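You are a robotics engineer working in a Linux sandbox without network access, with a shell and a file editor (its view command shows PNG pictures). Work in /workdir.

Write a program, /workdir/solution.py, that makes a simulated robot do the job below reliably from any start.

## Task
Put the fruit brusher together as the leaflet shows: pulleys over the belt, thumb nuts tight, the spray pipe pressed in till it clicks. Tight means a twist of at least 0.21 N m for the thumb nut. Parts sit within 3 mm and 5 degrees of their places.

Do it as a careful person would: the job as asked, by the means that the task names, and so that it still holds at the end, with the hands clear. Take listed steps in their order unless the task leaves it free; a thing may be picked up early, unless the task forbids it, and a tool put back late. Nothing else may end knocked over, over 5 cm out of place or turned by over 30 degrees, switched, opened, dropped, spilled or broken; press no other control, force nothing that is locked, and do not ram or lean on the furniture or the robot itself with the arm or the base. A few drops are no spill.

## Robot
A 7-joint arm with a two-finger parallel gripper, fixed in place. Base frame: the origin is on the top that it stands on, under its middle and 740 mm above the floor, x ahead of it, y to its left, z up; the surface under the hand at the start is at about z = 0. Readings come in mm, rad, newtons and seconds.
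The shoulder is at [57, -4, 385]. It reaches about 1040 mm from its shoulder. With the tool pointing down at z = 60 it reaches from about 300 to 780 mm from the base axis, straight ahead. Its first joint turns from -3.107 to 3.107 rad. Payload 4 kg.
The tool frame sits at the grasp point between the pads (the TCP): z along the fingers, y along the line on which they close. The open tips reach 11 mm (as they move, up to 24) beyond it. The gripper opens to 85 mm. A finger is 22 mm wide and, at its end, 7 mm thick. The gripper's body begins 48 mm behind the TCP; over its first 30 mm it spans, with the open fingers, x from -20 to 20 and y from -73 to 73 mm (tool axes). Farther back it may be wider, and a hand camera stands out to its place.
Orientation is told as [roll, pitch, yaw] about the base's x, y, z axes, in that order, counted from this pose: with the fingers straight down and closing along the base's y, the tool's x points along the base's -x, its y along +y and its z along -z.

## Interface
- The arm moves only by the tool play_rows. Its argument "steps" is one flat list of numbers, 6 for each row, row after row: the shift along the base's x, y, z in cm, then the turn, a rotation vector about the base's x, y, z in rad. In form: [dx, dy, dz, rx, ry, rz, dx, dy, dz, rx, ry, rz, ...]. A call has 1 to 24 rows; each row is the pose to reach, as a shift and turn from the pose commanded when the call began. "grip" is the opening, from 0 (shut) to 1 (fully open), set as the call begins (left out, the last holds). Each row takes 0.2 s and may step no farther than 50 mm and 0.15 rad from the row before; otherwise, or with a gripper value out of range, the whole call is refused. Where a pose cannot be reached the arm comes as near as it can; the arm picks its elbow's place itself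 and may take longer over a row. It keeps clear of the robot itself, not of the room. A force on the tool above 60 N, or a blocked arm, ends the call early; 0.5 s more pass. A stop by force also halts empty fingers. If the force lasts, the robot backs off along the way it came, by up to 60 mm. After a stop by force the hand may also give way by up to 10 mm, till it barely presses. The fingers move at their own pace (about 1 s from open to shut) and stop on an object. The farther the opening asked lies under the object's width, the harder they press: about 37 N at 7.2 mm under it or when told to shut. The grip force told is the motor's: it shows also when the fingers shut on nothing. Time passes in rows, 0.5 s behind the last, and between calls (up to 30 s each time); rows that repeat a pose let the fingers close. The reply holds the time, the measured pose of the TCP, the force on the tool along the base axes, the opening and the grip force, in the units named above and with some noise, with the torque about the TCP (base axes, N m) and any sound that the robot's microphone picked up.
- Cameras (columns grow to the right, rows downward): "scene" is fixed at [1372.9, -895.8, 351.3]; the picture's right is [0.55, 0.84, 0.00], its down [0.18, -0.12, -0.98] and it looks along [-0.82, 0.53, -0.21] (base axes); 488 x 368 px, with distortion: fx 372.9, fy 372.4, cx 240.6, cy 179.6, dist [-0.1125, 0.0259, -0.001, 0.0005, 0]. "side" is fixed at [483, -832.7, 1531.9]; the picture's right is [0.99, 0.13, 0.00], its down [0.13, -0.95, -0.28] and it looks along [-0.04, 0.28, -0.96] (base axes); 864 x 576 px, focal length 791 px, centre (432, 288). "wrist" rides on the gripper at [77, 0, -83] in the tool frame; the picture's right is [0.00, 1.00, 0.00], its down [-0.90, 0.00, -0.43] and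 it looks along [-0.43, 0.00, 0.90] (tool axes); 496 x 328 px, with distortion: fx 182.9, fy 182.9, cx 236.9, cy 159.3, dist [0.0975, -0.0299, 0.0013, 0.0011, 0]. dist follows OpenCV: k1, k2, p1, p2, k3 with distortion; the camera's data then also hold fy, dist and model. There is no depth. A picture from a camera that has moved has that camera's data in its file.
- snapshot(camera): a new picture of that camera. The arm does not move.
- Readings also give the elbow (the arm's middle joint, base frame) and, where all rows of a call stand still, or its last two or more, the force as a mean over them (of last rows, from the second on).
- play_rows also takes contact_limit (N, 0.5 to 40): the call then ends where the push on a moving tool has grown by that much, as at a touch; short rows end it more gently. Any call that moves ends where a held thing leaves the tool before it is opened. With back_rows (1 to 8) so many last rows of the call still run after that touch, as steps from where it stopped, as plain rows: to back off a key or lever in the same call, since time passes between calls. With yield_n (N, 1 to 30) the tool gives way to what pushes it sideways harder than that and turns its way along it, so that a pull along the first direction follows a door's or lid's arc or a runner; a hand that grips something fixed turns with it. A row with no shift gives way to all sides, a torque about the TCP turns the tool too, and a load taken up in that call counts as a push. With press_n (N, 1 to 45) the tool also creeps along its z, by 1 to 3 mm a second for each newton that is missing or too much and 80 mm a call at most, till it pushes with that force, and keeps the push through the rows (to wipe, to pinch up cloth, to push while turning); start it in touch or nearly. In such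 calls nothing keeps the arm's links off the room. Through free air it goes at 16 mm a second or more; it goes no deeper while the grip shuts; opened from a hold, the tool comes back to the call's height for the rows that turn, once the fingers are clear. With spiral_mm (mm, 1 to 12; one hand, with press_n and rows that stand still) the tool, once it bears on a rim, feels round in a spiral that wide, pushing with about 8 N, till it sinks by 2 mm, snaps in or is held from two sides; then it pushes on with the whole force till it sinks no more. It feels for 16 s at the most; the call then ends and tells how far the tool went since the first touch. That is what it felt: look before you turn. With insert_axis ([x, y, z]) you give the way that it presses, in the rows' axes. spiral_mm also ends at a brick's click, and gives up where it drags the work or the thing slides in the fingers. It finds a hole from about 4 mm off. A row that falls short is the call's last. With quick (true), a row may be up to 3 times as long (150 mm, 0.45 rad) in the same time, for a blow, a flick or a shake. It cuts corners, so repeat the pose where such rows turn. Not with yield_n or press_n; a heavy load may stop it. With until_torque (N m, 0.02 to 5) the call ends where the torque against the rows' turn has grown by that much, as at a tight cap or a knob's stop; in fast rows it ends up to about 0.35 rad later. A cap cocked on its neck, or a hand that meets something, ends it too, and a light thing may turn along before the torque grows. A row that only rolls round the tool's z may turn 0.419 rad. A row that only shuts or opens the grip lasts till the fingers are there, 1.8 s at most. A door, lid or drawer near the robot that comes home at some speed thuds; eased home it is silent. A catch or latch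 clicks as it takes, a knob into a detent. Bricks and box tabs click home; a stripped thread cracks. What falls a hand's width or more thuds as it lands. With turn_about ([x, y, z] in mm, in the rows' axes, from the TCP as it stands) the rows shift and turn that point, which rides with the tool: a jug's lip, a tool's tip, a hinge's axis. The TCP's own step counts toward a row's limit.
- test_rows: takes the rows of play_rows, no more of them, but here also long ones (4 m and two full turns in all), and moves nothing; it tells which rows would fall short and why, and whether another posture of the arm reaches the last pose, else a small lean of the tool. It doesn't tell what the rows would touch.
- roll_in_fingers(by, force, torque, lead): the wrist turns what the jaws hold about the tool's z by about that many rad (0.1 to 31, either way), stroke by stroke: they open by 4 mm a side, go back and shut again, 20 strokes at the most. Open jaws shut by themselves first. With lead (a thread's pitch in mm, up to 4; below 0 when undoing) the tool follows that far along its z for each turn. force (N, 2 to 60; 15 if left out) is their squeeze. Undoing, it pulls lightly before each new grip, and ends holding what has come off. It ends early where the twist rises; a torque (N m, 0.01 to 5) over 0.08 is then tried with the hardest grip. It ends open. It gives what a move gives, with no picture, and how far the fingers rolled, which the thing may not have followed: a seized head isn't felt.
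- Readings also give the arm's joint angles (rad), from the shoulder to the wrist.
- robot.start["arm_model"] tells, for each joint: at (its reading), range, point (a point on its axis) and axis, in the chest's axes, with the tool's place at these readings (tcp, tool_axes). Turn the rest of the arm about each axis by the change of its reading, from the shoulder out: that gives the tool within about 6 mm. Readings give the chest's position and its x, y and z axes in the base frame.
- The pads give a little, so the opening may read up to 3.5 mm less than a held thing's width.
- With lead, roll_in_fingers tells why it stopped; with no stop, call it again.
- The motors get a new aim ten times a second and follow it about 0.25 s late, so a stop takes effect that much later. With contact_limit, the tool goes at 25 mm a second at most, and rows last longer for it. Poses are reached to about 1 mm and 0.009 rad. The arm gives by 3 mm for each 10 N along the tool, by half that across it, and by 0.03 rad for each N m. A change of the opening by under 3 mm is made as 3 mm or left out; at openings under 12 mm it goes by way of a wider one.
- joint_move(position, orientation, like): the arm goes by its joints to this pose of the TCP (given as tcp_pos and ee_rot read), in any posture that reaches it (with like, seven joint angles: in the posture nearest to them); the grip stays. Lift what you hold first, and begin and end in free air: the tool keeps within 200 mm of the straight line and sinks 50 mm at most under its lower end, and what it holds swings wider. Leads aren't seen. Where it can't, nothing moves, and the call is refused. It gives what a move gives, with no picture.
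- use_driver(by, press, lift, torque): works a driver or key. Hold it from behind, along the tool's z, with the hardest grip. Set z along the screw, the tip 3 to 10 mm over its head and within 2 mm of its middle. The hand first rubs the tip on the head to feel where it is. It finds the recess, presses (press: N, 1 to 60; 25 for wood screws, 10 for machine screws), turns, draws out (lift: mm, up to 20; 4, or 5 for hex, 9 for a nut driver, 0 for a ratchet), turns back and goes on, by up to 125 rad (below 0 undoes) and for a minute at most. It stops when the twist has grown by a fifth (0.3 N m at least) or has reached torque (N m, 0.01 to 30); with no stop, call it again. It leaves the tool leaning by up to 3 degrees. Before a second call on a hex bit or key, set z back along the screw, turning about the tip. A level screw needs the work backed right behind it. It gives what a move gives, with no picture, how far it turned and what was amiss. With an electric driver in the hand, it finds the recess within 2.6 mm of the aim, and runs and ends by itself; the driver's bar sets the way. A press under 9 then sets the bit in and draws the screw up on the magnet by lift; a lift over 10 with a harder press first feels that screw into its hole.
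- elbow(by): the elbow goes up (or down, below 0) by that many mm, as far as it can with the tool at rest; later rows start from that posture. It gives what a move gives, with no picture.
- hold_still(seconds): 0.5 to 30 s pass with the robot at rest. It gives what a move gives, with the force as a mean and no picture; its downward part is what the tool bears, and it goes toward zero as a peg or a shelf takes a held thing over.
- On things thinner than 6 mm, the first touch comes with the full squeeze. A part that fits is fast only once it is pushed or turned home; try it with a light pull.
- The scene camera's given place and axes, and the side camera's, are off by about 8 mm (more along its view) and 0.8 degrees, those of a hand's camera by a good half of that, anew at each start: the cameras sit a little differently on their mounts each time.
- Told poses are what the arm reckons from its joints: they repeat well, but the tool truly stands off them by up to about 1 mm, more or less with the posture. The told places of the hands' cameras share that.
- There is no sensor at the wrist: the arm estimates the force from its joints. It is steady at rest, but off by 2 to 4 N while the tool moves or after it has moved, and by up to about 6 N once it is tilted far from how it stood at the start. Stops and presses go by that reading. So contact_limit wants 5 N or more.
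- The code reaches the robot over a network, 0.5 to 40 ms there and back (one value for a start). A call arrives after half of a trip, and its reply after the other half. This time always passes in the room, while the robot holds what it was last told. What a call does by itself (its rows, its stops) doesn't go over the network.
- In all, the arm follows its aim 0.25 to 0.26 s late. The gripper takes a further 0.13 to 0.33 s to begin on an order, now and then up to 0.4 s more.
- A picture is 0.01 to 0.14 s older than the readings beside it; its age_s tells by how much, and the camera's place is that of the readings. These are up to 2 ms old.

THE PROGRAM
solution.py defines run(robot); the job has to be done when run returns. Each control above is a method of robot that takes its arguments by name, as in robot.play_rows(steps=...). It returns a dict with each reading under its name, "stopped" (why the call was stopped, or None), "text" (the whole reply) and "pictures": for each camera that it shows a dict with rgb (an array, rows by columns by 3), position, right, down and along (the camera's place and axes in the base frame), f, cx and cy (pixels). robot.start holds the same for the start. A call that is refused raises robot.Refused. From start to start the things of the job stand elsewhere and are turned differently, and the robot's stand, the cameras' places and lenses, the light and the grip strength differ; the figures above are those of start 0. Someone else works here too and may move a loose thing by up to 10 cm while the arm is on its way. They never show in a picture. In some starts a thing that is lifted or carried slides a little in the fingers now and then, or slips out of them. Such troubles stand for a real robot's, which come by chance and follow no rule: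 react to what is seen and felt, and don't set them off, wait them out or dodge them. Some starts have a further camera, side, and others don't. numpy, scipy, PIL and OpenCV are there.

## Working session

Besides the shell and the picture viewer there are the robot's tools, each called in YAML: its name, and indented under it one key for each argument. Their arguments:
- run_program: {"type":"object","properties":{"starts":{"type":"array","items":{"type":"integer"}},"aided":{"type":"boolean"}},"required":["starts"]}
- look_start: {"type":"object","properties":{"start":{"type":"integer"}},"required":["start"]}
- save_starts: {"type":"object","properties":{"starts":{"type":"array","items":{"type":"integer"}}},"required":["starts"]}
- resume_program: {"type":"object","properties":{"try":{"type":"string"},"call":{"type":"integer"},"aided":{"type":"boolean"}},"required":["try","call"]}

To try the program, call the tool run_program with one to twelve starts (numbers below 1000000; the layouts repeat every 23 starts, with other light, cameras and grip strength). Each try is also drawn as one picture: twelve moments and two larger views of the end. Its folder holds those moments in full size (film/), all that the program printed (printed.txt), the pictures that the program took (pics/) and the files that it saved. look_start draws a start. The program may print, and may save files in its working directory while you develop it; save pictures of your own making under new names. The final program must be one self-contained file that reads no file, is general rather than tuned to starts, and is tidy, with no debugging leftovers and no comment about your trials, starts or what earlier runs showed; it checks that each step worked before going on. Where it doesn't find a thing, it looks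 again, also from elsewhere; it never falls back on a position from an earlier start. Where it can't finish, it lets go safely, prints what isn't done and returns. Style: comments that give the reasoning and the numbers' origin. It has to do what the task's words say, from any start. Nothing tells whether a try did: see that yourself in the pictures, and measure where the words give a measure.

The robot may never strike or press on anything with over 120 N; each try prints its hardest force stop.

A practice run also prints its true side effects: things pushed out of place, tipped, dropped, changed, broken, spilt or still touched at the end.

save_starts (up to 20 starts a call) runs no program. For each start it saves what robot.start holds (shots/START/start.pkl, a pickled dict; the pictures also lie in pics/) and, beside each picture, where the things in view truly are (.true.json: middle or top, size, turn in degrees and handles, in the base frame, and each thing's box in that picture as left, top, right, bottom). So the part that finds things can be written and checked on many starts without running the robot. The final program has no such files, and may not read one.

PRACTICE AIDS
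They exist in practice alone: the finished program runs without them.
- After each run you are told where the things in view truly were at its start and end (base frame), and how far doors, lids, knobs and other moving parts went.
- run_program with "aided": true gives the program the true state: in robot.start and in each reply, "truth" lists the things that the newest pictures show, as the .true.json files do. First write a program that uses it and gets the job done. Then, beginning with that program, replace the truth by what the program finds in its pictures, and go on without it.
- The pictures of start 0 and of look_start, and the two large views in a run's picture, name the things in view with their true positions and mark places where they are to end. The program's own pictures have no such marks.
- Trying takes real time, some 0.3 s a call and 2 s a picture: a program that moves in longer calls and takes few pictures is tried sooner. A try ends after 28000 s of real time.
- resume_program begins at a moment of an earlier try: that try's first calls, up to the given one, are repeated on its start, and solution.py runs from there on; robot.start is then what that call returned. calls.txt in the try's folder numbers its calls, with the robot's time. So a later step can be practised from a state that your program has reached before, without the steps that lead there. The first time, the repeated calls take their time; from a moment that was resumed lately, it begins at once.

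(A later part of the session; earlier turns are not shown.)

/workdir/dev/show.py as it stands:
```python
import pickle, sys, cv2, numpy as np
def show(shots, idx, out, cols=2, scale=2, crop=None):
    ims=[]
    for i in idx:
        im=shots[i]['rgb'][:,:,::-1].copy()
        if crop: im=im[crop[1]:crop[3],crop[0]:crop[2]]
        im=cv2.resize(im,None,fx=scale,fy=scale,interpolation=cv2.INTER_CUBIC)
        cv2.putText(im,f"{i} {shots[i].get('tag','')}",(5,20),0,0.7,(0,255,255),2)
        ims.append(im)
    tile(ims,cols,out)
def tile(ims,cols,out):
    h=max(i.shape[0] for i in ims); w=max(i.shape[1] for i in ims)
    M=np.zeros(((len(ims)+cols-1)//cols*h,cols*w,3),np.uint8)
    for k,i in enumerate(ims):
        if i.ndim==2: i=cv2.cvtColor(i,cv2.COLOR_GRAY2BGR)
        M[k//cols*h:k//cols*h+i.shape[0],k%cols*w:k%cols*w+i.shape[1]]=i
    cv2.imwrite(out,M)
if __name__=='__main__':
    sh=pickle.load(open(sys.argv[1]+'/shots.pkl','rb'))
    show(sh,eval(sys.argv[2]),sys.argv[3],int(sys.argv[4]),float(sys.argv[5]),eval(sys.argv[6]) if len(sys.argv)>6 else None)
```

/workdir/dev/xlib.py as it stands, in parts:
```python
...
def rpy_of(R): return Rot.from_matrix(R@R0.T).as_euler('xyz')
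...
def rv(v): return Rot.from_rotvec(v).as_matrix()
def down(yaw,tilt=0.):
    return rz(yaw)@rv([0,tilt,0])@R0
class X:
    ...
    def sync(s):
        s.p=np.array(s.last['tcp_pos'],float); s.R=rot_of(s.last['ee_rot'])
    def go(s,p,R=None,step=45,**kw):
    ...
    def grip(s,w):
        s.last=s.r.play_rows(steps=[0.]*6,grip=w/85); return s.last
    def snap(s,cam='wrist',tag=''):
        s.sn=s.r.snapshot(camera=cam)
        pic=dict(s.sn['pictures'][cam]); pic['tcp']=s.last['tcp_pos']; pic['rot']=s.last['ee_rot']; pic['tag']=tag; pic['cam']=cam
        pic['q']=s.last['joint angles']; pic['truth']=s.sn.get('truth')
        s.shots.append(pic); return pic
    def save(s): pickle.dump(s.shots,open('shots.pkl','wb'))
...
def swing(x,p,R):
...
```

View /workdir/v/lay.png

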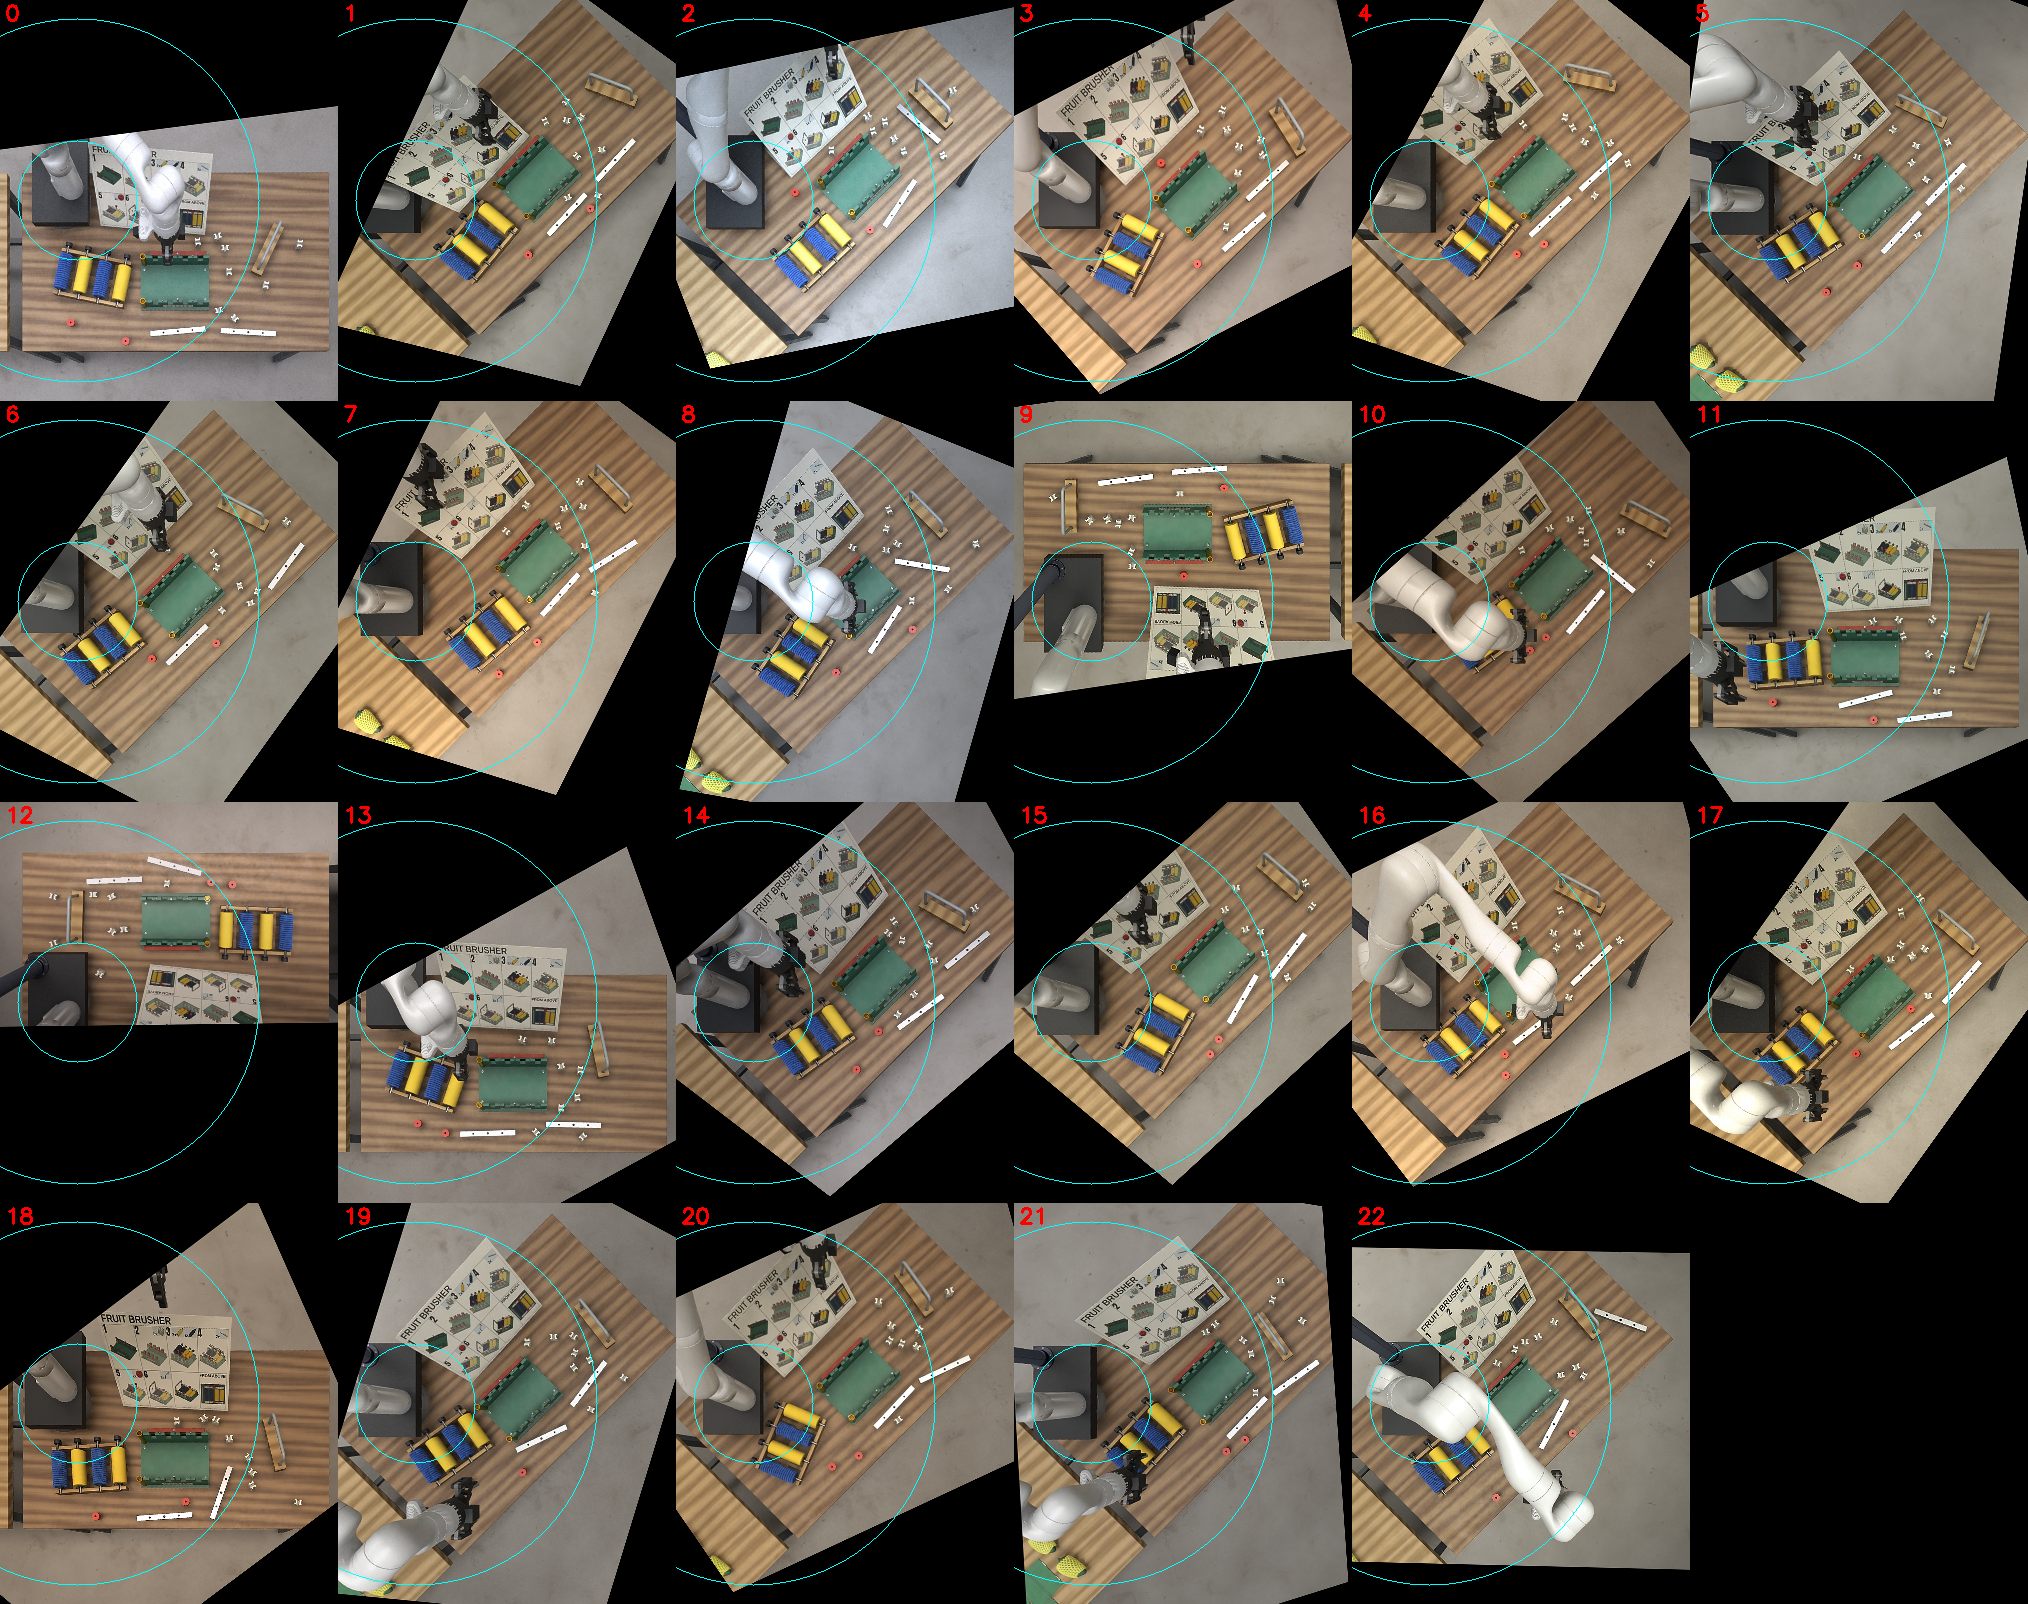

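```bash
cd /workdir/dev; python show.py ../runs/005_start0 "[1,2,4,8]" ../v/a.png 2 2; python show.py ../runs/006_start0 "[0,5,13,17]" ../v/b.png 2 2
```

```text
(no output)
```

View /workdir/v/a.png

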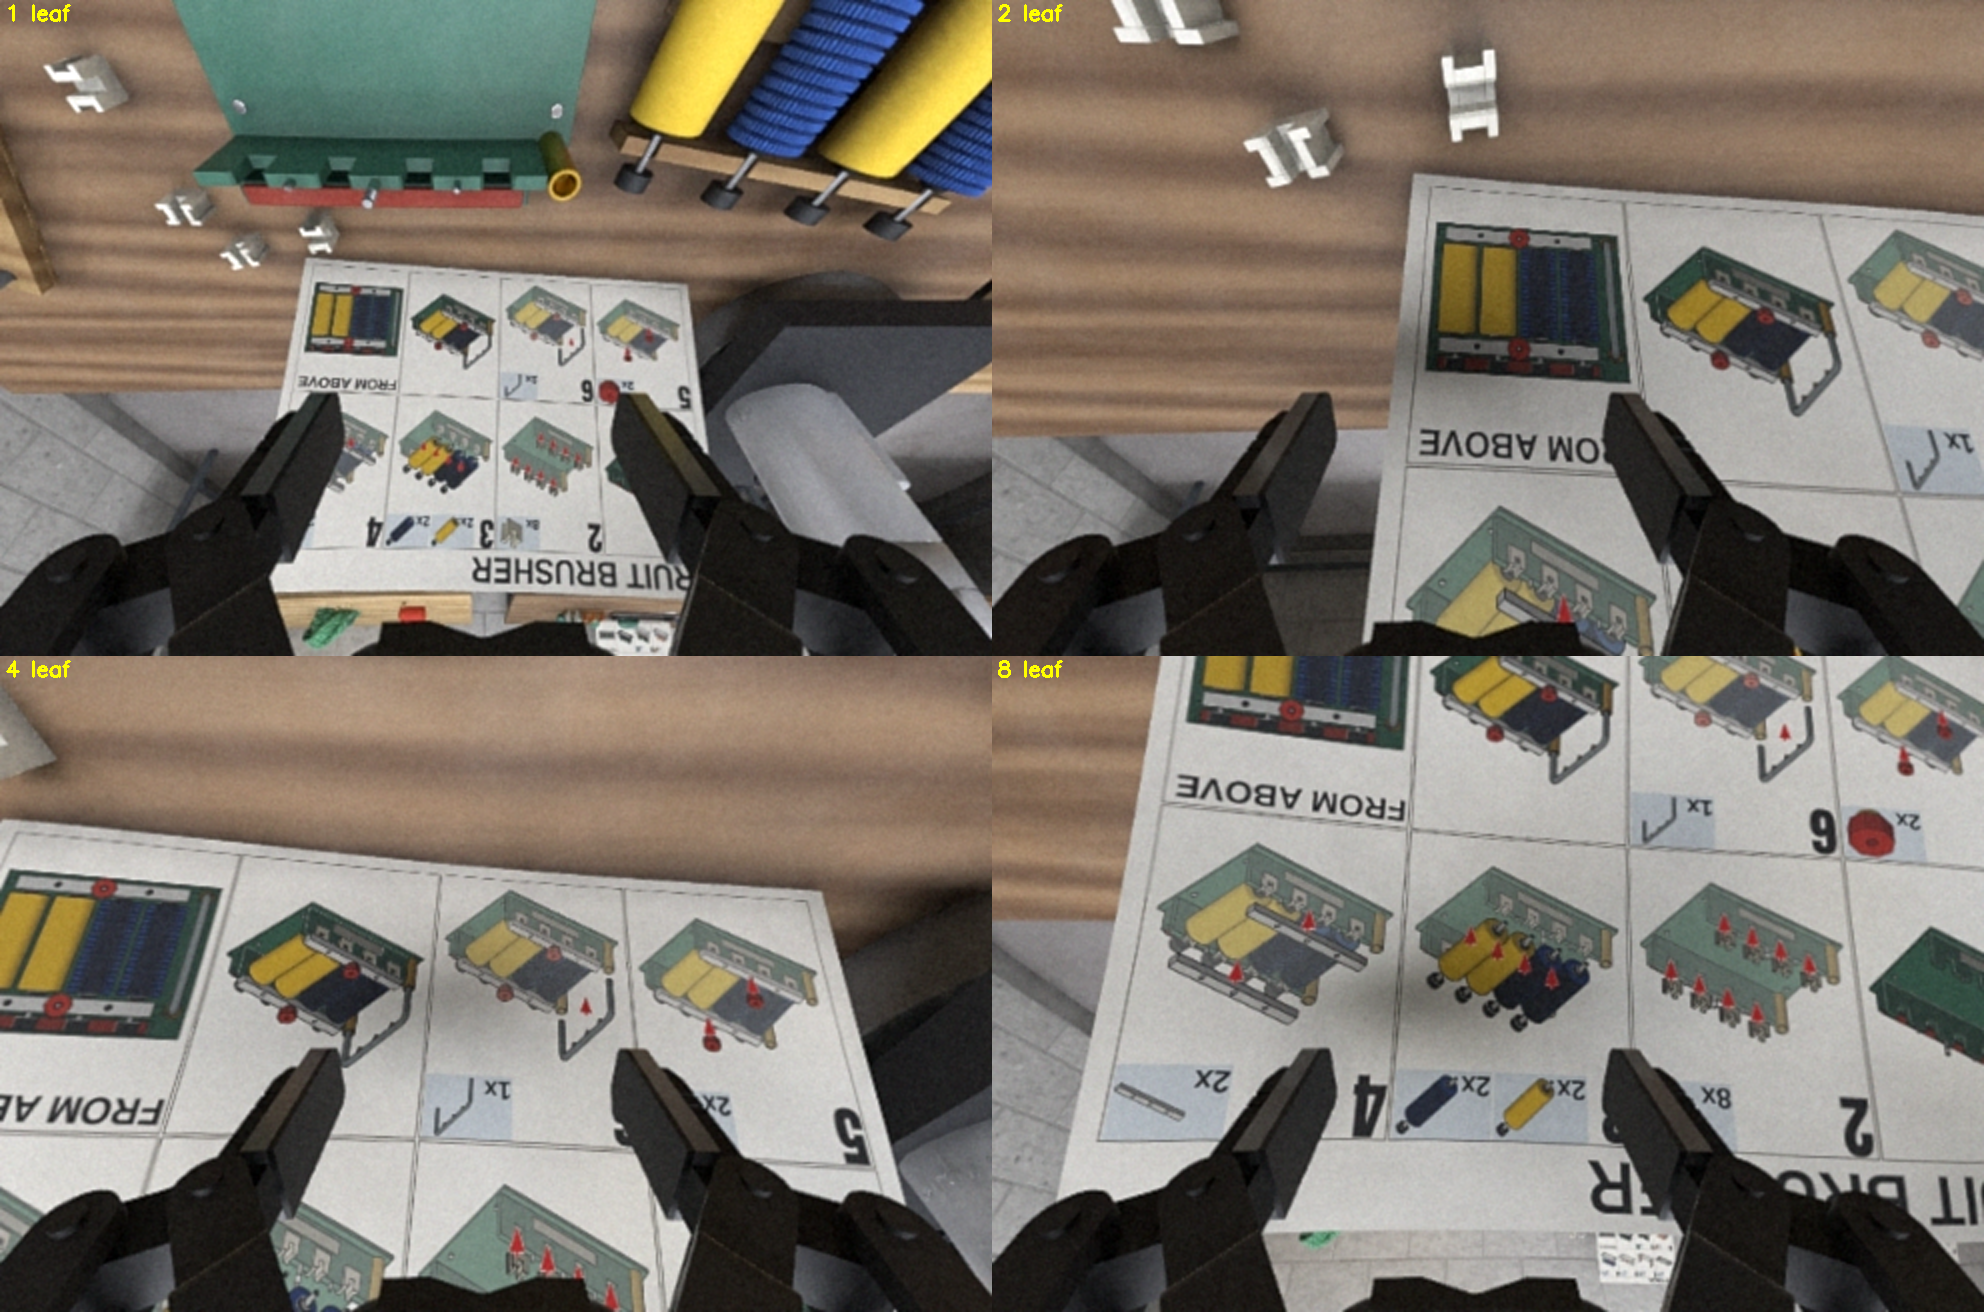

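View /workdir/v/b.png

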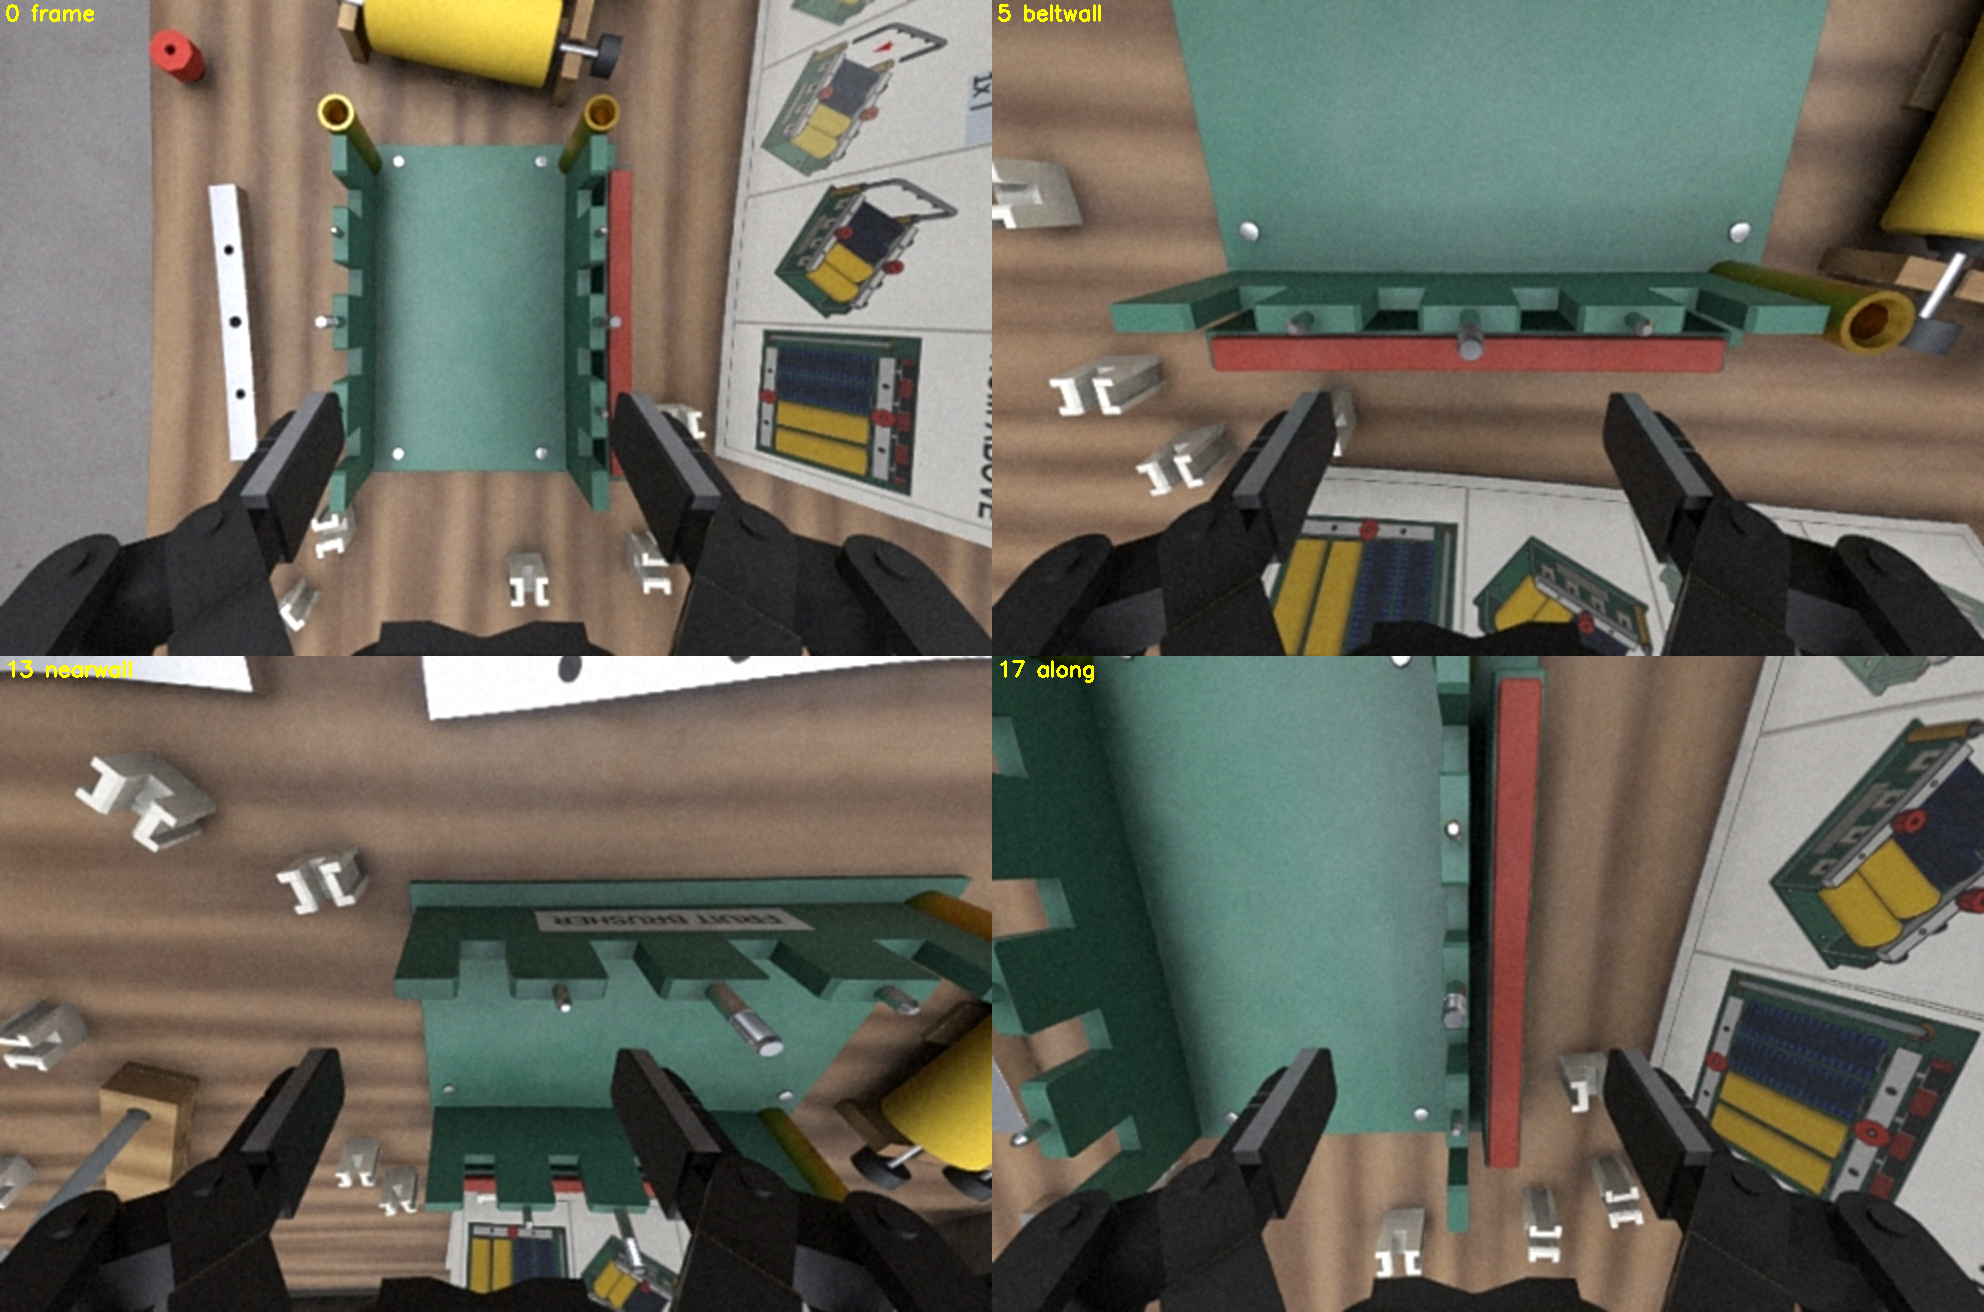

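```bash
cd /workdir; cat > dev/e5.py <<'E'
def run(robot):
    x=X(robot)
    x.go([x.p[0],x.p[1],450])
    c=robot.start['pictures']['side']; al=np.array(c['along']); rt=np.array(c['right']); dn=np.array(c['down'])
    P=np.array(c['position'])+al*720+rt*150
    # tool z along picture right
    for k,(ex,w) in enumerate(((-dn,85),(-al,85),(-al,30),(dn,30),(al,52))):
        R=np.c_[ex,np.cross(rt,ex),rt]; u,_,v=np.linalg.svd(R); R=u@v
        t=time.time()
        try:
            x.last=robot.joint_move(position=list(map(float,P)),orientation=list(map(float,rpy_of(R))))
        except robot.Refused as e: print('REF',e); continue
        print(x.last['text'][:600] if k==0 else (x.last['time_s'],x.last['joint angles']),time.time()-t); x.sync()
        x.grip(w); x.snap('side',tag=str(k))
    for like in ([0.6,0.5,0,1.4,0,1.2,0],[-0.6,0.5,0,1.4,0,1.2,0]):
        x.last=robot.joint_move(position=[450,-300,350],orientation=[0,0,2.5],like=like); print(x.last['time_s'],x.last['joint angles'],x.last['tcp_pos'])
    for like in ([-0.3,0.5,-0.5,1.4,0,1.2,0],[-0.6,0.5,0,1.4,0,1.2,0]):
        x.last=robot.joint_move(position=[450,-300,350],orientation=[0,0,2.5],like=like); print(x.last['time_s'],x.last['joint angles'],x.last['tcp_pos'])
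    x.save()
E
cat dev/xlib.py dev/e5.py > solution.py
```

```text
(no output)
```

run_program:
  starts: [0]

```text
start 0: the program ran to its end; ended at 15 s after 10 calls; force stops 0; side effects: none; picture: runs/009_start0/film.png
truly, at the start (base frame, mm): bearing block middle [647.0, -196.0, 15.0], turned 0.0 degrees; bearing block middle [663.0, -290.0, 15.0], turned 92.0 degrees; bearing block middle [943.0, -180.0, 15.0], turned 85.0 degrees; bearing block middle [539.0, -172.0, 15.0], turned 97.0 degrees; bearing block middle [685.0, -474.0, 15.0], turned -48.0 degrees; bearing block middle [810.0, -343.0, 15.0], turned 80.0 degrees; bearing block middle [617.0, -149.0, 15.0], turned -167.0 degrees; bearing block middle [622.0, -443.0, 15.0], turned -168.0 degrees; brush roller middle [163.0, -314.0, 33.0], turned -12.0 degrees; brush roller middle [11.0, -282.0, 33.0], turned -12.0 degrees; sponge roller middle [240.0, -330.0, 33.0], turned -12.0 degrees; sponge roller middle [87.0, -298.0, 33.0], turned -12.0 degrees; clamp bar middle [460.0, -524.0, 8.0], turned -175.0 degrees; clamp bar middle [741.0, -528.0, 8.0], turned 177.0 degrees; thumb nut middle [33.0, -490.0, 12.0], turned -55.0 degrees; thumb nut middle [251.0, -564.0, 12.0], turned -53.0 degrees
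truly, at the end (base frame, mm): bearing block middle [647.0, -196.0, 15.0], turned 0.0 degrees; bearing block middle [663.0, -290.0, 15.0], turned 92.0 degrees; bearing block middle [943.0, -180.0, 15.0], turned 85.0 degrees; bearing block middle [539.0, -172.0, 15.0], turned 97.0 degrees; bearing block middle [685.0, -474.0, 15.0], turned -48.0 degrees; bearing block middle [810.0, -343.0, 15.0], turned 80.0 degrees; bearing block middle [617.0, -149.0, 15.0], turned -167.0 degrees; bearing block middle [622.0, -443.0, 15.0], turned -168.0 degrees; brush roller middle [163.0, -314.0, 33.0], turned -12.0 degrees; brush roller middle [11.0, -282.0, 33.0], turned -12.0 degrees; sponge roller middle [240.0, -330.0, 33.0], turned -12.0 degrees; sponge roller middle [87.0, -298.0, 33.0], turned -12.0 degrees; clamp bar middle [460.0, -524.0, 8.0], turned -175.0 degrees; clamp bar middle [741.0, -528.0, 8.0], turned 177.0 degrees; thumb nut middle [33.0, -490.0, 12.0], turned -55.0 degrees; thumb nut middle [251.0, -564.0, 12.0], turned -53.0 degrees
REF it found no way there; nothing moved
REF it found no way there; nothing moved
REF it found no way there; nothing moved
REF it found no way there; nothing moved
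REF it found no way there; nothing moved
9.9 [-0.199, 0.548, 0.763, 1.431, -0.38, 1.316, 0.344] [449.6, -300.1, 349.8]
12.5 [-0.648, 0.478, 0.017, 1.412, -0.01, 1.253, 0.024] [449.8, -299.6, 350.2]
13.6 [-0.74, 0.485, -0.127, 1.408, 0.059, 1.255, -0.035] [449.7, -299.7, 350.0]
14.6 [-0.653, 0.478, 0.012, 1.412, -0.009, 1.251, 0.023] [449.6, -299.8, 349.7]
```

```bash
cd /workdir; cat > dev/e5.py <<'E'
def run(robot):
    x=X(robot)
    x.go([x.p[0],x.p[1],450])
    c=robot.start['pictures']['side']; al=np.array(c['along'])
    ez=np.array([.5,-.866,0]); ez-=al*(ez@al); ez/=np.linalg.norm(ez); sd=np.cross(al,ez)
    P=np.array([490,-740,880.])
    for k,(ex,w) in enumerate(((-sd,85),(-al,85),(-al,30),(sd,30),(al,52))):
        R=np.c_[ex,np.cross(ez,ex),ez]; u,_,v=np.linalg.svd(R); R=u@v
        t=time.time()
        try:
            x.last=robot.joint_move(position=list(map(float,P)),orientation=list(map(float,rpy_of(R))))
        except robot.Refused as e: print('REF',e); continue
        print(x.last['text'][:600] if k==0 else (x.last['time_s'],x.last['joint angles']),time.time()-t); x.sync()
        x.grip(w); x.snap('side',tag=str(k))
    x.save()
E
cat dev/xlib.py dev/e5.py > solution.py
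```

```text
(no output)
```

run_program:
  starts: [0]

```text
start 0: the program ran to its end; ended at 1 s after 6 calls; force stops 0; side effects: none; picture: runs/010_start0/film.png
truly, at the start (base frame, mm): bearing block middle [647.0, -196.0, 15.0], turned 0.0 degrees; bearing block middle [663.0, -290.0, 15.0], turned 92.0 degrees; bearing block middle [943.0, -180.0, 15.0], turned 85.0 degrees; bearing block middle [539.0, -172.0, 15.0], turned 97.0 degrees; bearing block middle [685.0, -474.0, 15.0], turned -48.0 degrees; bearing block middle [810.0, -343.0, 15.0], turned 80.0 degrees; bearing block middle [617.0, -149.0, 15.0], turned -167.0 degrees; bearing block middle [622.0, -443.0, 15.0], turned -168.0 degrees; brush roller middle [163.0, -314.0, 33.0], turned -12.0 degrees; brush roller middle [11.0, -282.0, 33.0], turned -12.0 degrees; sponge roller middle [240.0, -330.0, 33.0], turned -12.0 degrees; sponge roller middle [87.0, -298.0, 33.0], turned -12.0 degrees; clamp bar middle [460.0, -524.0, 8.0], turned -175.0 degrees; clamp bar middle [741.0, -528.0, 8.0], turned 177.0 degrees; thumb nut middle [33.0, -490.0, 12.0], turned -55.0 degrees; thumb nut middle [251.0, -564.0, 12.0], turned -53.0 degrees
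truly, at the end (base frame, mm): bearing block middle [647.0, -196.0, 15.0], turned 0.0 degrees; bearing block middle [663.0, -290.0, 15.0], turned 92.0 degrees; bearing block middle [943.0, -180.0, 15.0], turned 85.0 degrees; bearing block middle [539.0, -172.0, 15.0], turned 97.0 degrees; bearing block middle [685.0, -474.0, 15.0], turned -48.0 degrees; bearing block middle [810.0, -343.0, 15.0], turned 80.0 degrees; bearing block middle [617.0, -149.0, 15.0], turned -167.0 degrees; bearing block middle [622.0, -443.0, 15.0], turned -168.0 degrees; brush roller middle [163.0, -314.0, 33.0], turned -12.0 degrees; brush roller middle [11.0, -282.0, 33.0], turned -12.0 degrees; sponge roller middle [240.0, -330.0, 33.0], turned -12.0 degrees; sponge roller middle [87.0, -298.0, 33.0], turned -12.0 degrees; clamp bar middle [460.0, -524.0, 8.0], turned -175.0 degrees; clamp bar middle [741.0, -528.0, 8.0], turned 177.0 degrees; thumb nut middle [33.0, -490.0, 12.0], turned -55.0 degrees; thumb nut middle [251.0, -564.0, 12.0], turned -53.0 degrees
REF it found no way there; nothing moved
REF it found no way there; nothing moved
REF it found no way there; nothing moved
REF it found no way there; nothing moved
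REF it found no way there; nothing moved
```

```bash
cd /workdir/dev; python -c "
import pickle;print({k:round(float(v),2) for k,v in pickle.load(open('fp.pkl','rb')).items()})"; python m3.py | grep '{'
```

```text
{'x': 460.03, 'y': -334.71, 'z': -1.5, 'yaw': -0.53, 'rx': 3.1, 'ry': 0.23, 'L': 121.93, 'Y': 85.09, 'T': 9.93, 'H': 75.19, 'W': 21.0, 'N': 45.15, 'c': 1.86, 'Z': 6.44, 'P': 58.05, 'sx': -134.05, 'sy': 85.02, 'sz': 79.45, 'sro': 11.02, 'sri': 8.33, 'tz': 105.37, 'tr': 3.98, 'tr2': 3.03, 'px': 58.06, 'pz': 86.32, 'pr': 2.94, 'pr2': 1.47, 'w0': -135.22, 'w1': 109.96, 'wy': 60.03, 'wz': 7.41, 'wr': 4.21, 'x0': -149.21, 'x1': 124.24, 'y0': -102.14, 'y1': 121.22, 'bx': 109.87, 'b0': 101.96, 'b1': 116.96, 'bz': 50.52, 'h0': -1.34, 'h1': -0.6, 'h2': 1.1, 'h3': 2.29, 'h4': 3.6, 'h5': -1.71}
{'x': 662.65, 'y': -290.1, 'z': -0.21, 'yaw': 1602.58, 'a': 13.94, 'b': 9.57, 'g': 5.5, 'k': 9.99, 's': 4.51, 'H': 29.32, 'F': 15.4, 'c': 1.38}
{'x': 251.37, 'y': -564.09, 'z': -1.5, 'yaw': -532.78, 'r': 14.83, 'H': 23.65, 'h': 9.82, 'ri': 3.83, 'rc': 11.21}
{'x': 459.51, 'y': -523.75, 'z': -0.44, 'yaw': 84.93, 'a': 109.42, 'b': 10.1, 'H': 15.72, 'p': 57.79, 'r1': 4.72, 'r2': 3.92}
{'x': 237.24, 'y': -341.82, 'z': 32.2, 'yaw': -207.02, 'y0': -64.62, 'y1': 70.0, 'R': 25.81, 'r': 1.58, 'a0': -93.25, 'p0': 104.38, 'p1': 118.46, 'rp': 12.9}
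{'x': 819.81, 'y': -202.04, 'z': -1.5, 'yaw': -446.63, 'H': 99.34, 'r': 5.95, 'Y': 86.99, 'a': 22.5, 'b': 107.22, 'h': 20.07, 'rh': 7.38, 'c': 16.93}
```

```bash
cd /workdir; cat > dev/e5.py <<'E'
D=np.radians
def pr(tag,r): print(tag,r['time_s'],r['tcp_pos'],'F',r['wrist_force'],'T',r['ft_torque'],'w',r['grip_width'],r['grasp_force'],r['stopped'],'|',r['text'].split('\n')[0][:200] if r['text'][:4]!='time' else '')
def settle(x,p,R):
    x.go(p,R)
def pick(x,p,R,w0,w1,up=170):
    p=np.array(p,float); swing(x,[p[0],p[1],230],R); x.grip(w0)
    x.go(p-R[:,2]*40,R); x.go(p,R,step=15); x.grip(w1); pr('grip',x.last); x.go([p[0],p[1],up+50],R); pr('up',x.last)
def put(x,p,R,w,lead=36,tag='',over=2):
    p=np.array(p,float); swing(x,[p[0],p[1],230],R); x.go(p+[0,0,lead],R); pr('over',x.last); x.snap(tag=tag)
    x.go(p-[0,0,over],R,step=5,contact_limit=8); pr('in %s'%p,x.last); x.sync(); x.grip(w); x.go(x.p-R[:,2]*50,R); x.snap(tag=tag+' done'); x.go([x.p[0],x.p[1],230])
def run(robot):
    x=X(robot); F=np.array([460,-335,-1.])
    x.go([x.p[0],x.p[1],450])
    x.last=robot.joint_move(position=[450,-300,350],orientation=[0,0,2.5],like=[-0.6,0.5,0,1.4,0,1.2,0]); x.sync()
    for (bx,by,yaw),(sx,sy) in zip(((647,-196,180),(662.7,-290,92),(617,-149,193),(622,-443,192)),((87,85),(87,-85),(29,85),(29,-85))):
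        pick(x,[bx,by,35.5],down(D(yaw)),40,0)
        put(x,F+[sx,sy,45+36.5],down(D(180)),27,tag='block')
    for c,sx in (((237.9,-339.8),87),((160.9,-323.8),29)):
        R=down(D(78)); pick(x,np.r_[c,32]-R[:,2]*13,R,66,0)
        R=rv([0,-D(35),0])@down(D(90)); put(x,F+[sx,0,65]-R[:,2]*13,R,62,lead=30,tag='roller')
    pick(x,[459.7,-523.8,24.4+5],down(D(185)),40,0)
    put(x,F+[0,-85,75+30.4],down(D(180)),26,lead=40,tag='bar',over=-3)
    pick(x,[251.2,-564,23.7+9],down(D(-53+22.5+135)),50,0)
    R=down(D(180)); p=F+[0,-85,105.3+33.7]; swing(x,[p[0],p[1],230],R); x.go(p+[0,0,6],R); x.snap(tag='nut')
    x.go(p-[0,0,8],R,step=3,contact_limit=6); pr('nut on',x.last); x.snap(tag='nut on')
    for k in range(6):
        x.last=robot.roll_in_fingers(by=12.6,lead=1.25,torque=0.3); print(x.last['text']); x.sync(); x.snap(tag='roll')
        if 'tight' in x.last['text'] or 'twist' in x.last['text']: break
    x.grip(50); x.go(x.p+[0,0,30]); x.snap(tag='nut done'); x.go([x.p[0],x.p[1],400])
    c=robot.start['pictures']['side']; al=np.array(c['along'])
    ez=np.array([.5,-.866,0]); ez-=al*(ez@al); ez/=np.linalg.norm(ez); sd=np.cross(al,ez)
    P=np.array([490,-740,880.]); swing(x,[360,-520,450],down(D(120)))
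    for k,(ex,w) in enumerate(((-al,85),(-al,30),(-sd,85),(sd,30))):
        R=np.c_[ex,np.cross(ez,ex),ez]; u,_,v=np.linalg.svd(R); R=u@v
        if k==3: x.go(P,np.c_[-al,np.cross(ez,-al),ez])
        x.go(P,R); x.grip(w); x.snap('side',tag=str(k))
    x.save()
E
cat dev/xlib.py dev/e5.py > solution.py
```

```text
(no output)
```

run_program:
  starts: [0]

```text
start 0: the program ran to its end; ended at 356 s after 135 calls; force stops 0; side effects: none; picture: runs/011_start0/film.png
truly, at the start (base frame, mm): bearing block middle [647.0, -196.0, 15.0], turned 0.0 degrees; bearing block middle [663.0, -290.0, 15.0], turned 92.0 degrees; bearing block middle [943.0, -180.0, 15.0], turned 85.0 degrees; bearing block middle [539.0, -172.0, 15.0], turned 97.0 degrees; bearing block middle [685.0, -474.0, 15.0], turned -48.0 degrees; bearing block middle [810.0, -343.0, 15.0], turned 80.0 degrees; bearing block middle [617.0, -149.0, 15.0], turned -167.0 degrees; bearing block middle [622.0, -443.0, 15.0], turned -168.0 degrees; brush roller middle [163.0, -314.0, 33.0], turned -12.0 degrees; brush roller middle [11.0, -282.0, 33.0], turned -12.0 degrees; sponge roller middle [240.0, -330.0, 33.0], turned -12.0 degrees; sponge roller middle [87.0, -298.0, 33.0], turned -12.0 degrees; clamp bar middle [460.0, -524.0, 8.0], turned -175.0 degrees; clamp bar middle [741.0, -528.0, 8.0], turned 177.0 degrees; thumb nut middle [33.0, -490.0, 12.0], turned -55.0 degrees; thumb nut middle [251.0, -564.0, 12.0], turned -53.0 degrees
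truly, at the end (base frame, mm): bearing block middle [547.0, -250.0, 60.0], turned 0.0 degrees; bearing block middle [547.0, -420.0, 60.0], turned 180.0 degrees; bearing block middle [943.0, -180.0, 15.0], turned 85.0 degrees; bearing block middle [539.0, -172.0, 15.0], turned 97.0 degrees; bearing block middle [685.0, -474.0, 15.0], turned -48.0 degrees; bearing block middle [810.0, -343.0, 15.0], turned 80.0 degrees; bearing block middle [489.0, -250.0, 60.0], turned 180.0 degrees; bearing block middle [489.0, -420.0, 60.0], turned 180.0 degrees; brush roller middle [488.0, -324.0, 65.0], turned 0.0 degrees; brush roller middle [11.0, -282.0, 33.0], turned -12.0 degrees; sponge roller middle [240.0, -330.0, 33.0], turned -12.0 degrees; sponge roller middle [87.0, -298.0, 33.0], turned -12.0 degrees; clamp bar middle [399.0, -485.0, 8.0], turned -174.0 degrees; clamp bar middle [741.0, -528.0, 8.0], turned 177.0 degrees; thumb nut middle [33.0, -490.0, 12.0], turned -55.0 degrees; thumb nut middle [460.0, -420.0, 103.0], turned 24.0 degrees
ow a turn about the tool's z of: [2.967, -2.967]
chest position: [0.0, 0.2, 384.9]
chest axes: [[1.0, 0.0, 0.0], [0.0, 1.0, 0.0], [0.0, 0.0, 1.0]]
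SHORT [ 490. -740.  880.] time_s: 346.4
tcp_pos: [407.7, -600.0, 607.9]
ee_rot: [-0.044, 0.503, 2.056]
wrist_force: [0.4, -0.3, -0.7]
ft_torque: [0.21, 0.11, -0.09]
grip_width: 85.1
grasp_force: 0.1
joint angles: [-1.054, 0.817, 0.408, 0.024, -0.436, 1.799, -0.024]
elbow: [207.2, -271.1, 671.0]
out of reach, approached as far as the arm can: row 1 (row 1: joint 4 at its end (1 is at the shoulder); short by 23.0 mm and 0.052 rad)
joints allow a turn about the tool's z of: [2.967, -2.967]
chest position: [0.0, 0.2, 384.9]
chest axes: [[1.0, 0.0, 0.0], [0.0, 1.0, 0.0], [0.0, 0.0, 1.0]]
SHORT [ 490. -740.  880.] time_s: 349.4
tcp_pos: [409.2, -603.3, 615.0]
ee_rot: [-0.014, 0.527, 2.094]
wrist_force: [0.1, -1.6, 0.1]
ft_torque: [0.59, 0.07, -0.15]
grip_width: 29.9
grasp_force: 0.1
joint angles: [-1.049, 0.81, 0.414, 0.026, -0.426, 1.78, 0.009]
elbow: [207.9, -268.9, 673.0]
out of reach, approached as far as the arm can: row 1 (row 1: joint 4 at its end (1 is at the shoulder); short by 19.0 mm and 0.087 rad)
joints allow a turn about the tool's z of: [2.967, -2.967]
chest position: [0.0, 0.2, 384.9]
chest axes: [[1.0, 0.0, 0.0], [0.0, 1.0, 0.0], [0.0, 0.0, 1.0]]
SHORT [ 490. -740.  880.] time_s: 353.1
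tcp_pos: [413.9, -612.0, 632.5]
ee_rot: [-0.016, 0.592, 2.091]
wrist_force: [-0.4, 0.2, -0.5]
ft_torque: [0.36, 0.05, -0.15]
grip_width: 84.7
grasp_force: 0.0
joint angles: [-1.044, 0.792, 0.464, 0.038, -0.475, 1.724, 0.01]
elbow: [205.8, -264.0, 677.7]
out of reach, approached as far as the arm can: row 1 (row 1: joint 4 at its end (1 is at the shoulder); short by 24.0 mm and 0.052 rad)
joints allow a turn about the tool's z of: [2.967, -2.967]
chest position: [0.0, 0.2, 384.9]
chest axes: [[1.0, 0.0, 0.0], [0.0, 1.0, 0.0], [0.0, 0.0, 1.0]]
SHORT [ 490. -740.  880.] time_s: 354.3
tcp_pos: [417.0, -615.3, 640.5]
ee_rot: [-0.082, 0.616, 2.016]
wrist_force: [0.1, -3.1, -1.1]
ft_torque: [0.44, -0.04, 0.04]
grip_width: 84.7
grasp_force: 0.0
joint angles: [-1.056, 0.787, 0.489, 0.037, -0.527, 1.703, -0.045]
elbow: [203.2, -263.9, 680.1]
out of reach, approached as far as the arm can: row 1 (row 1: joint 4 at its end (1 is at the shoulder); short by 13.0 mm and 0.07 rad)
joints allow a turn about the tool's z of: [2.967, -2.967]
chest position: [0.0, 0.2, 384.9]
chest axes: [[1.0, 0.0, 0.0], [0.0, 1.0, 0.0], [0.0, 0.0, 1.0]]
```

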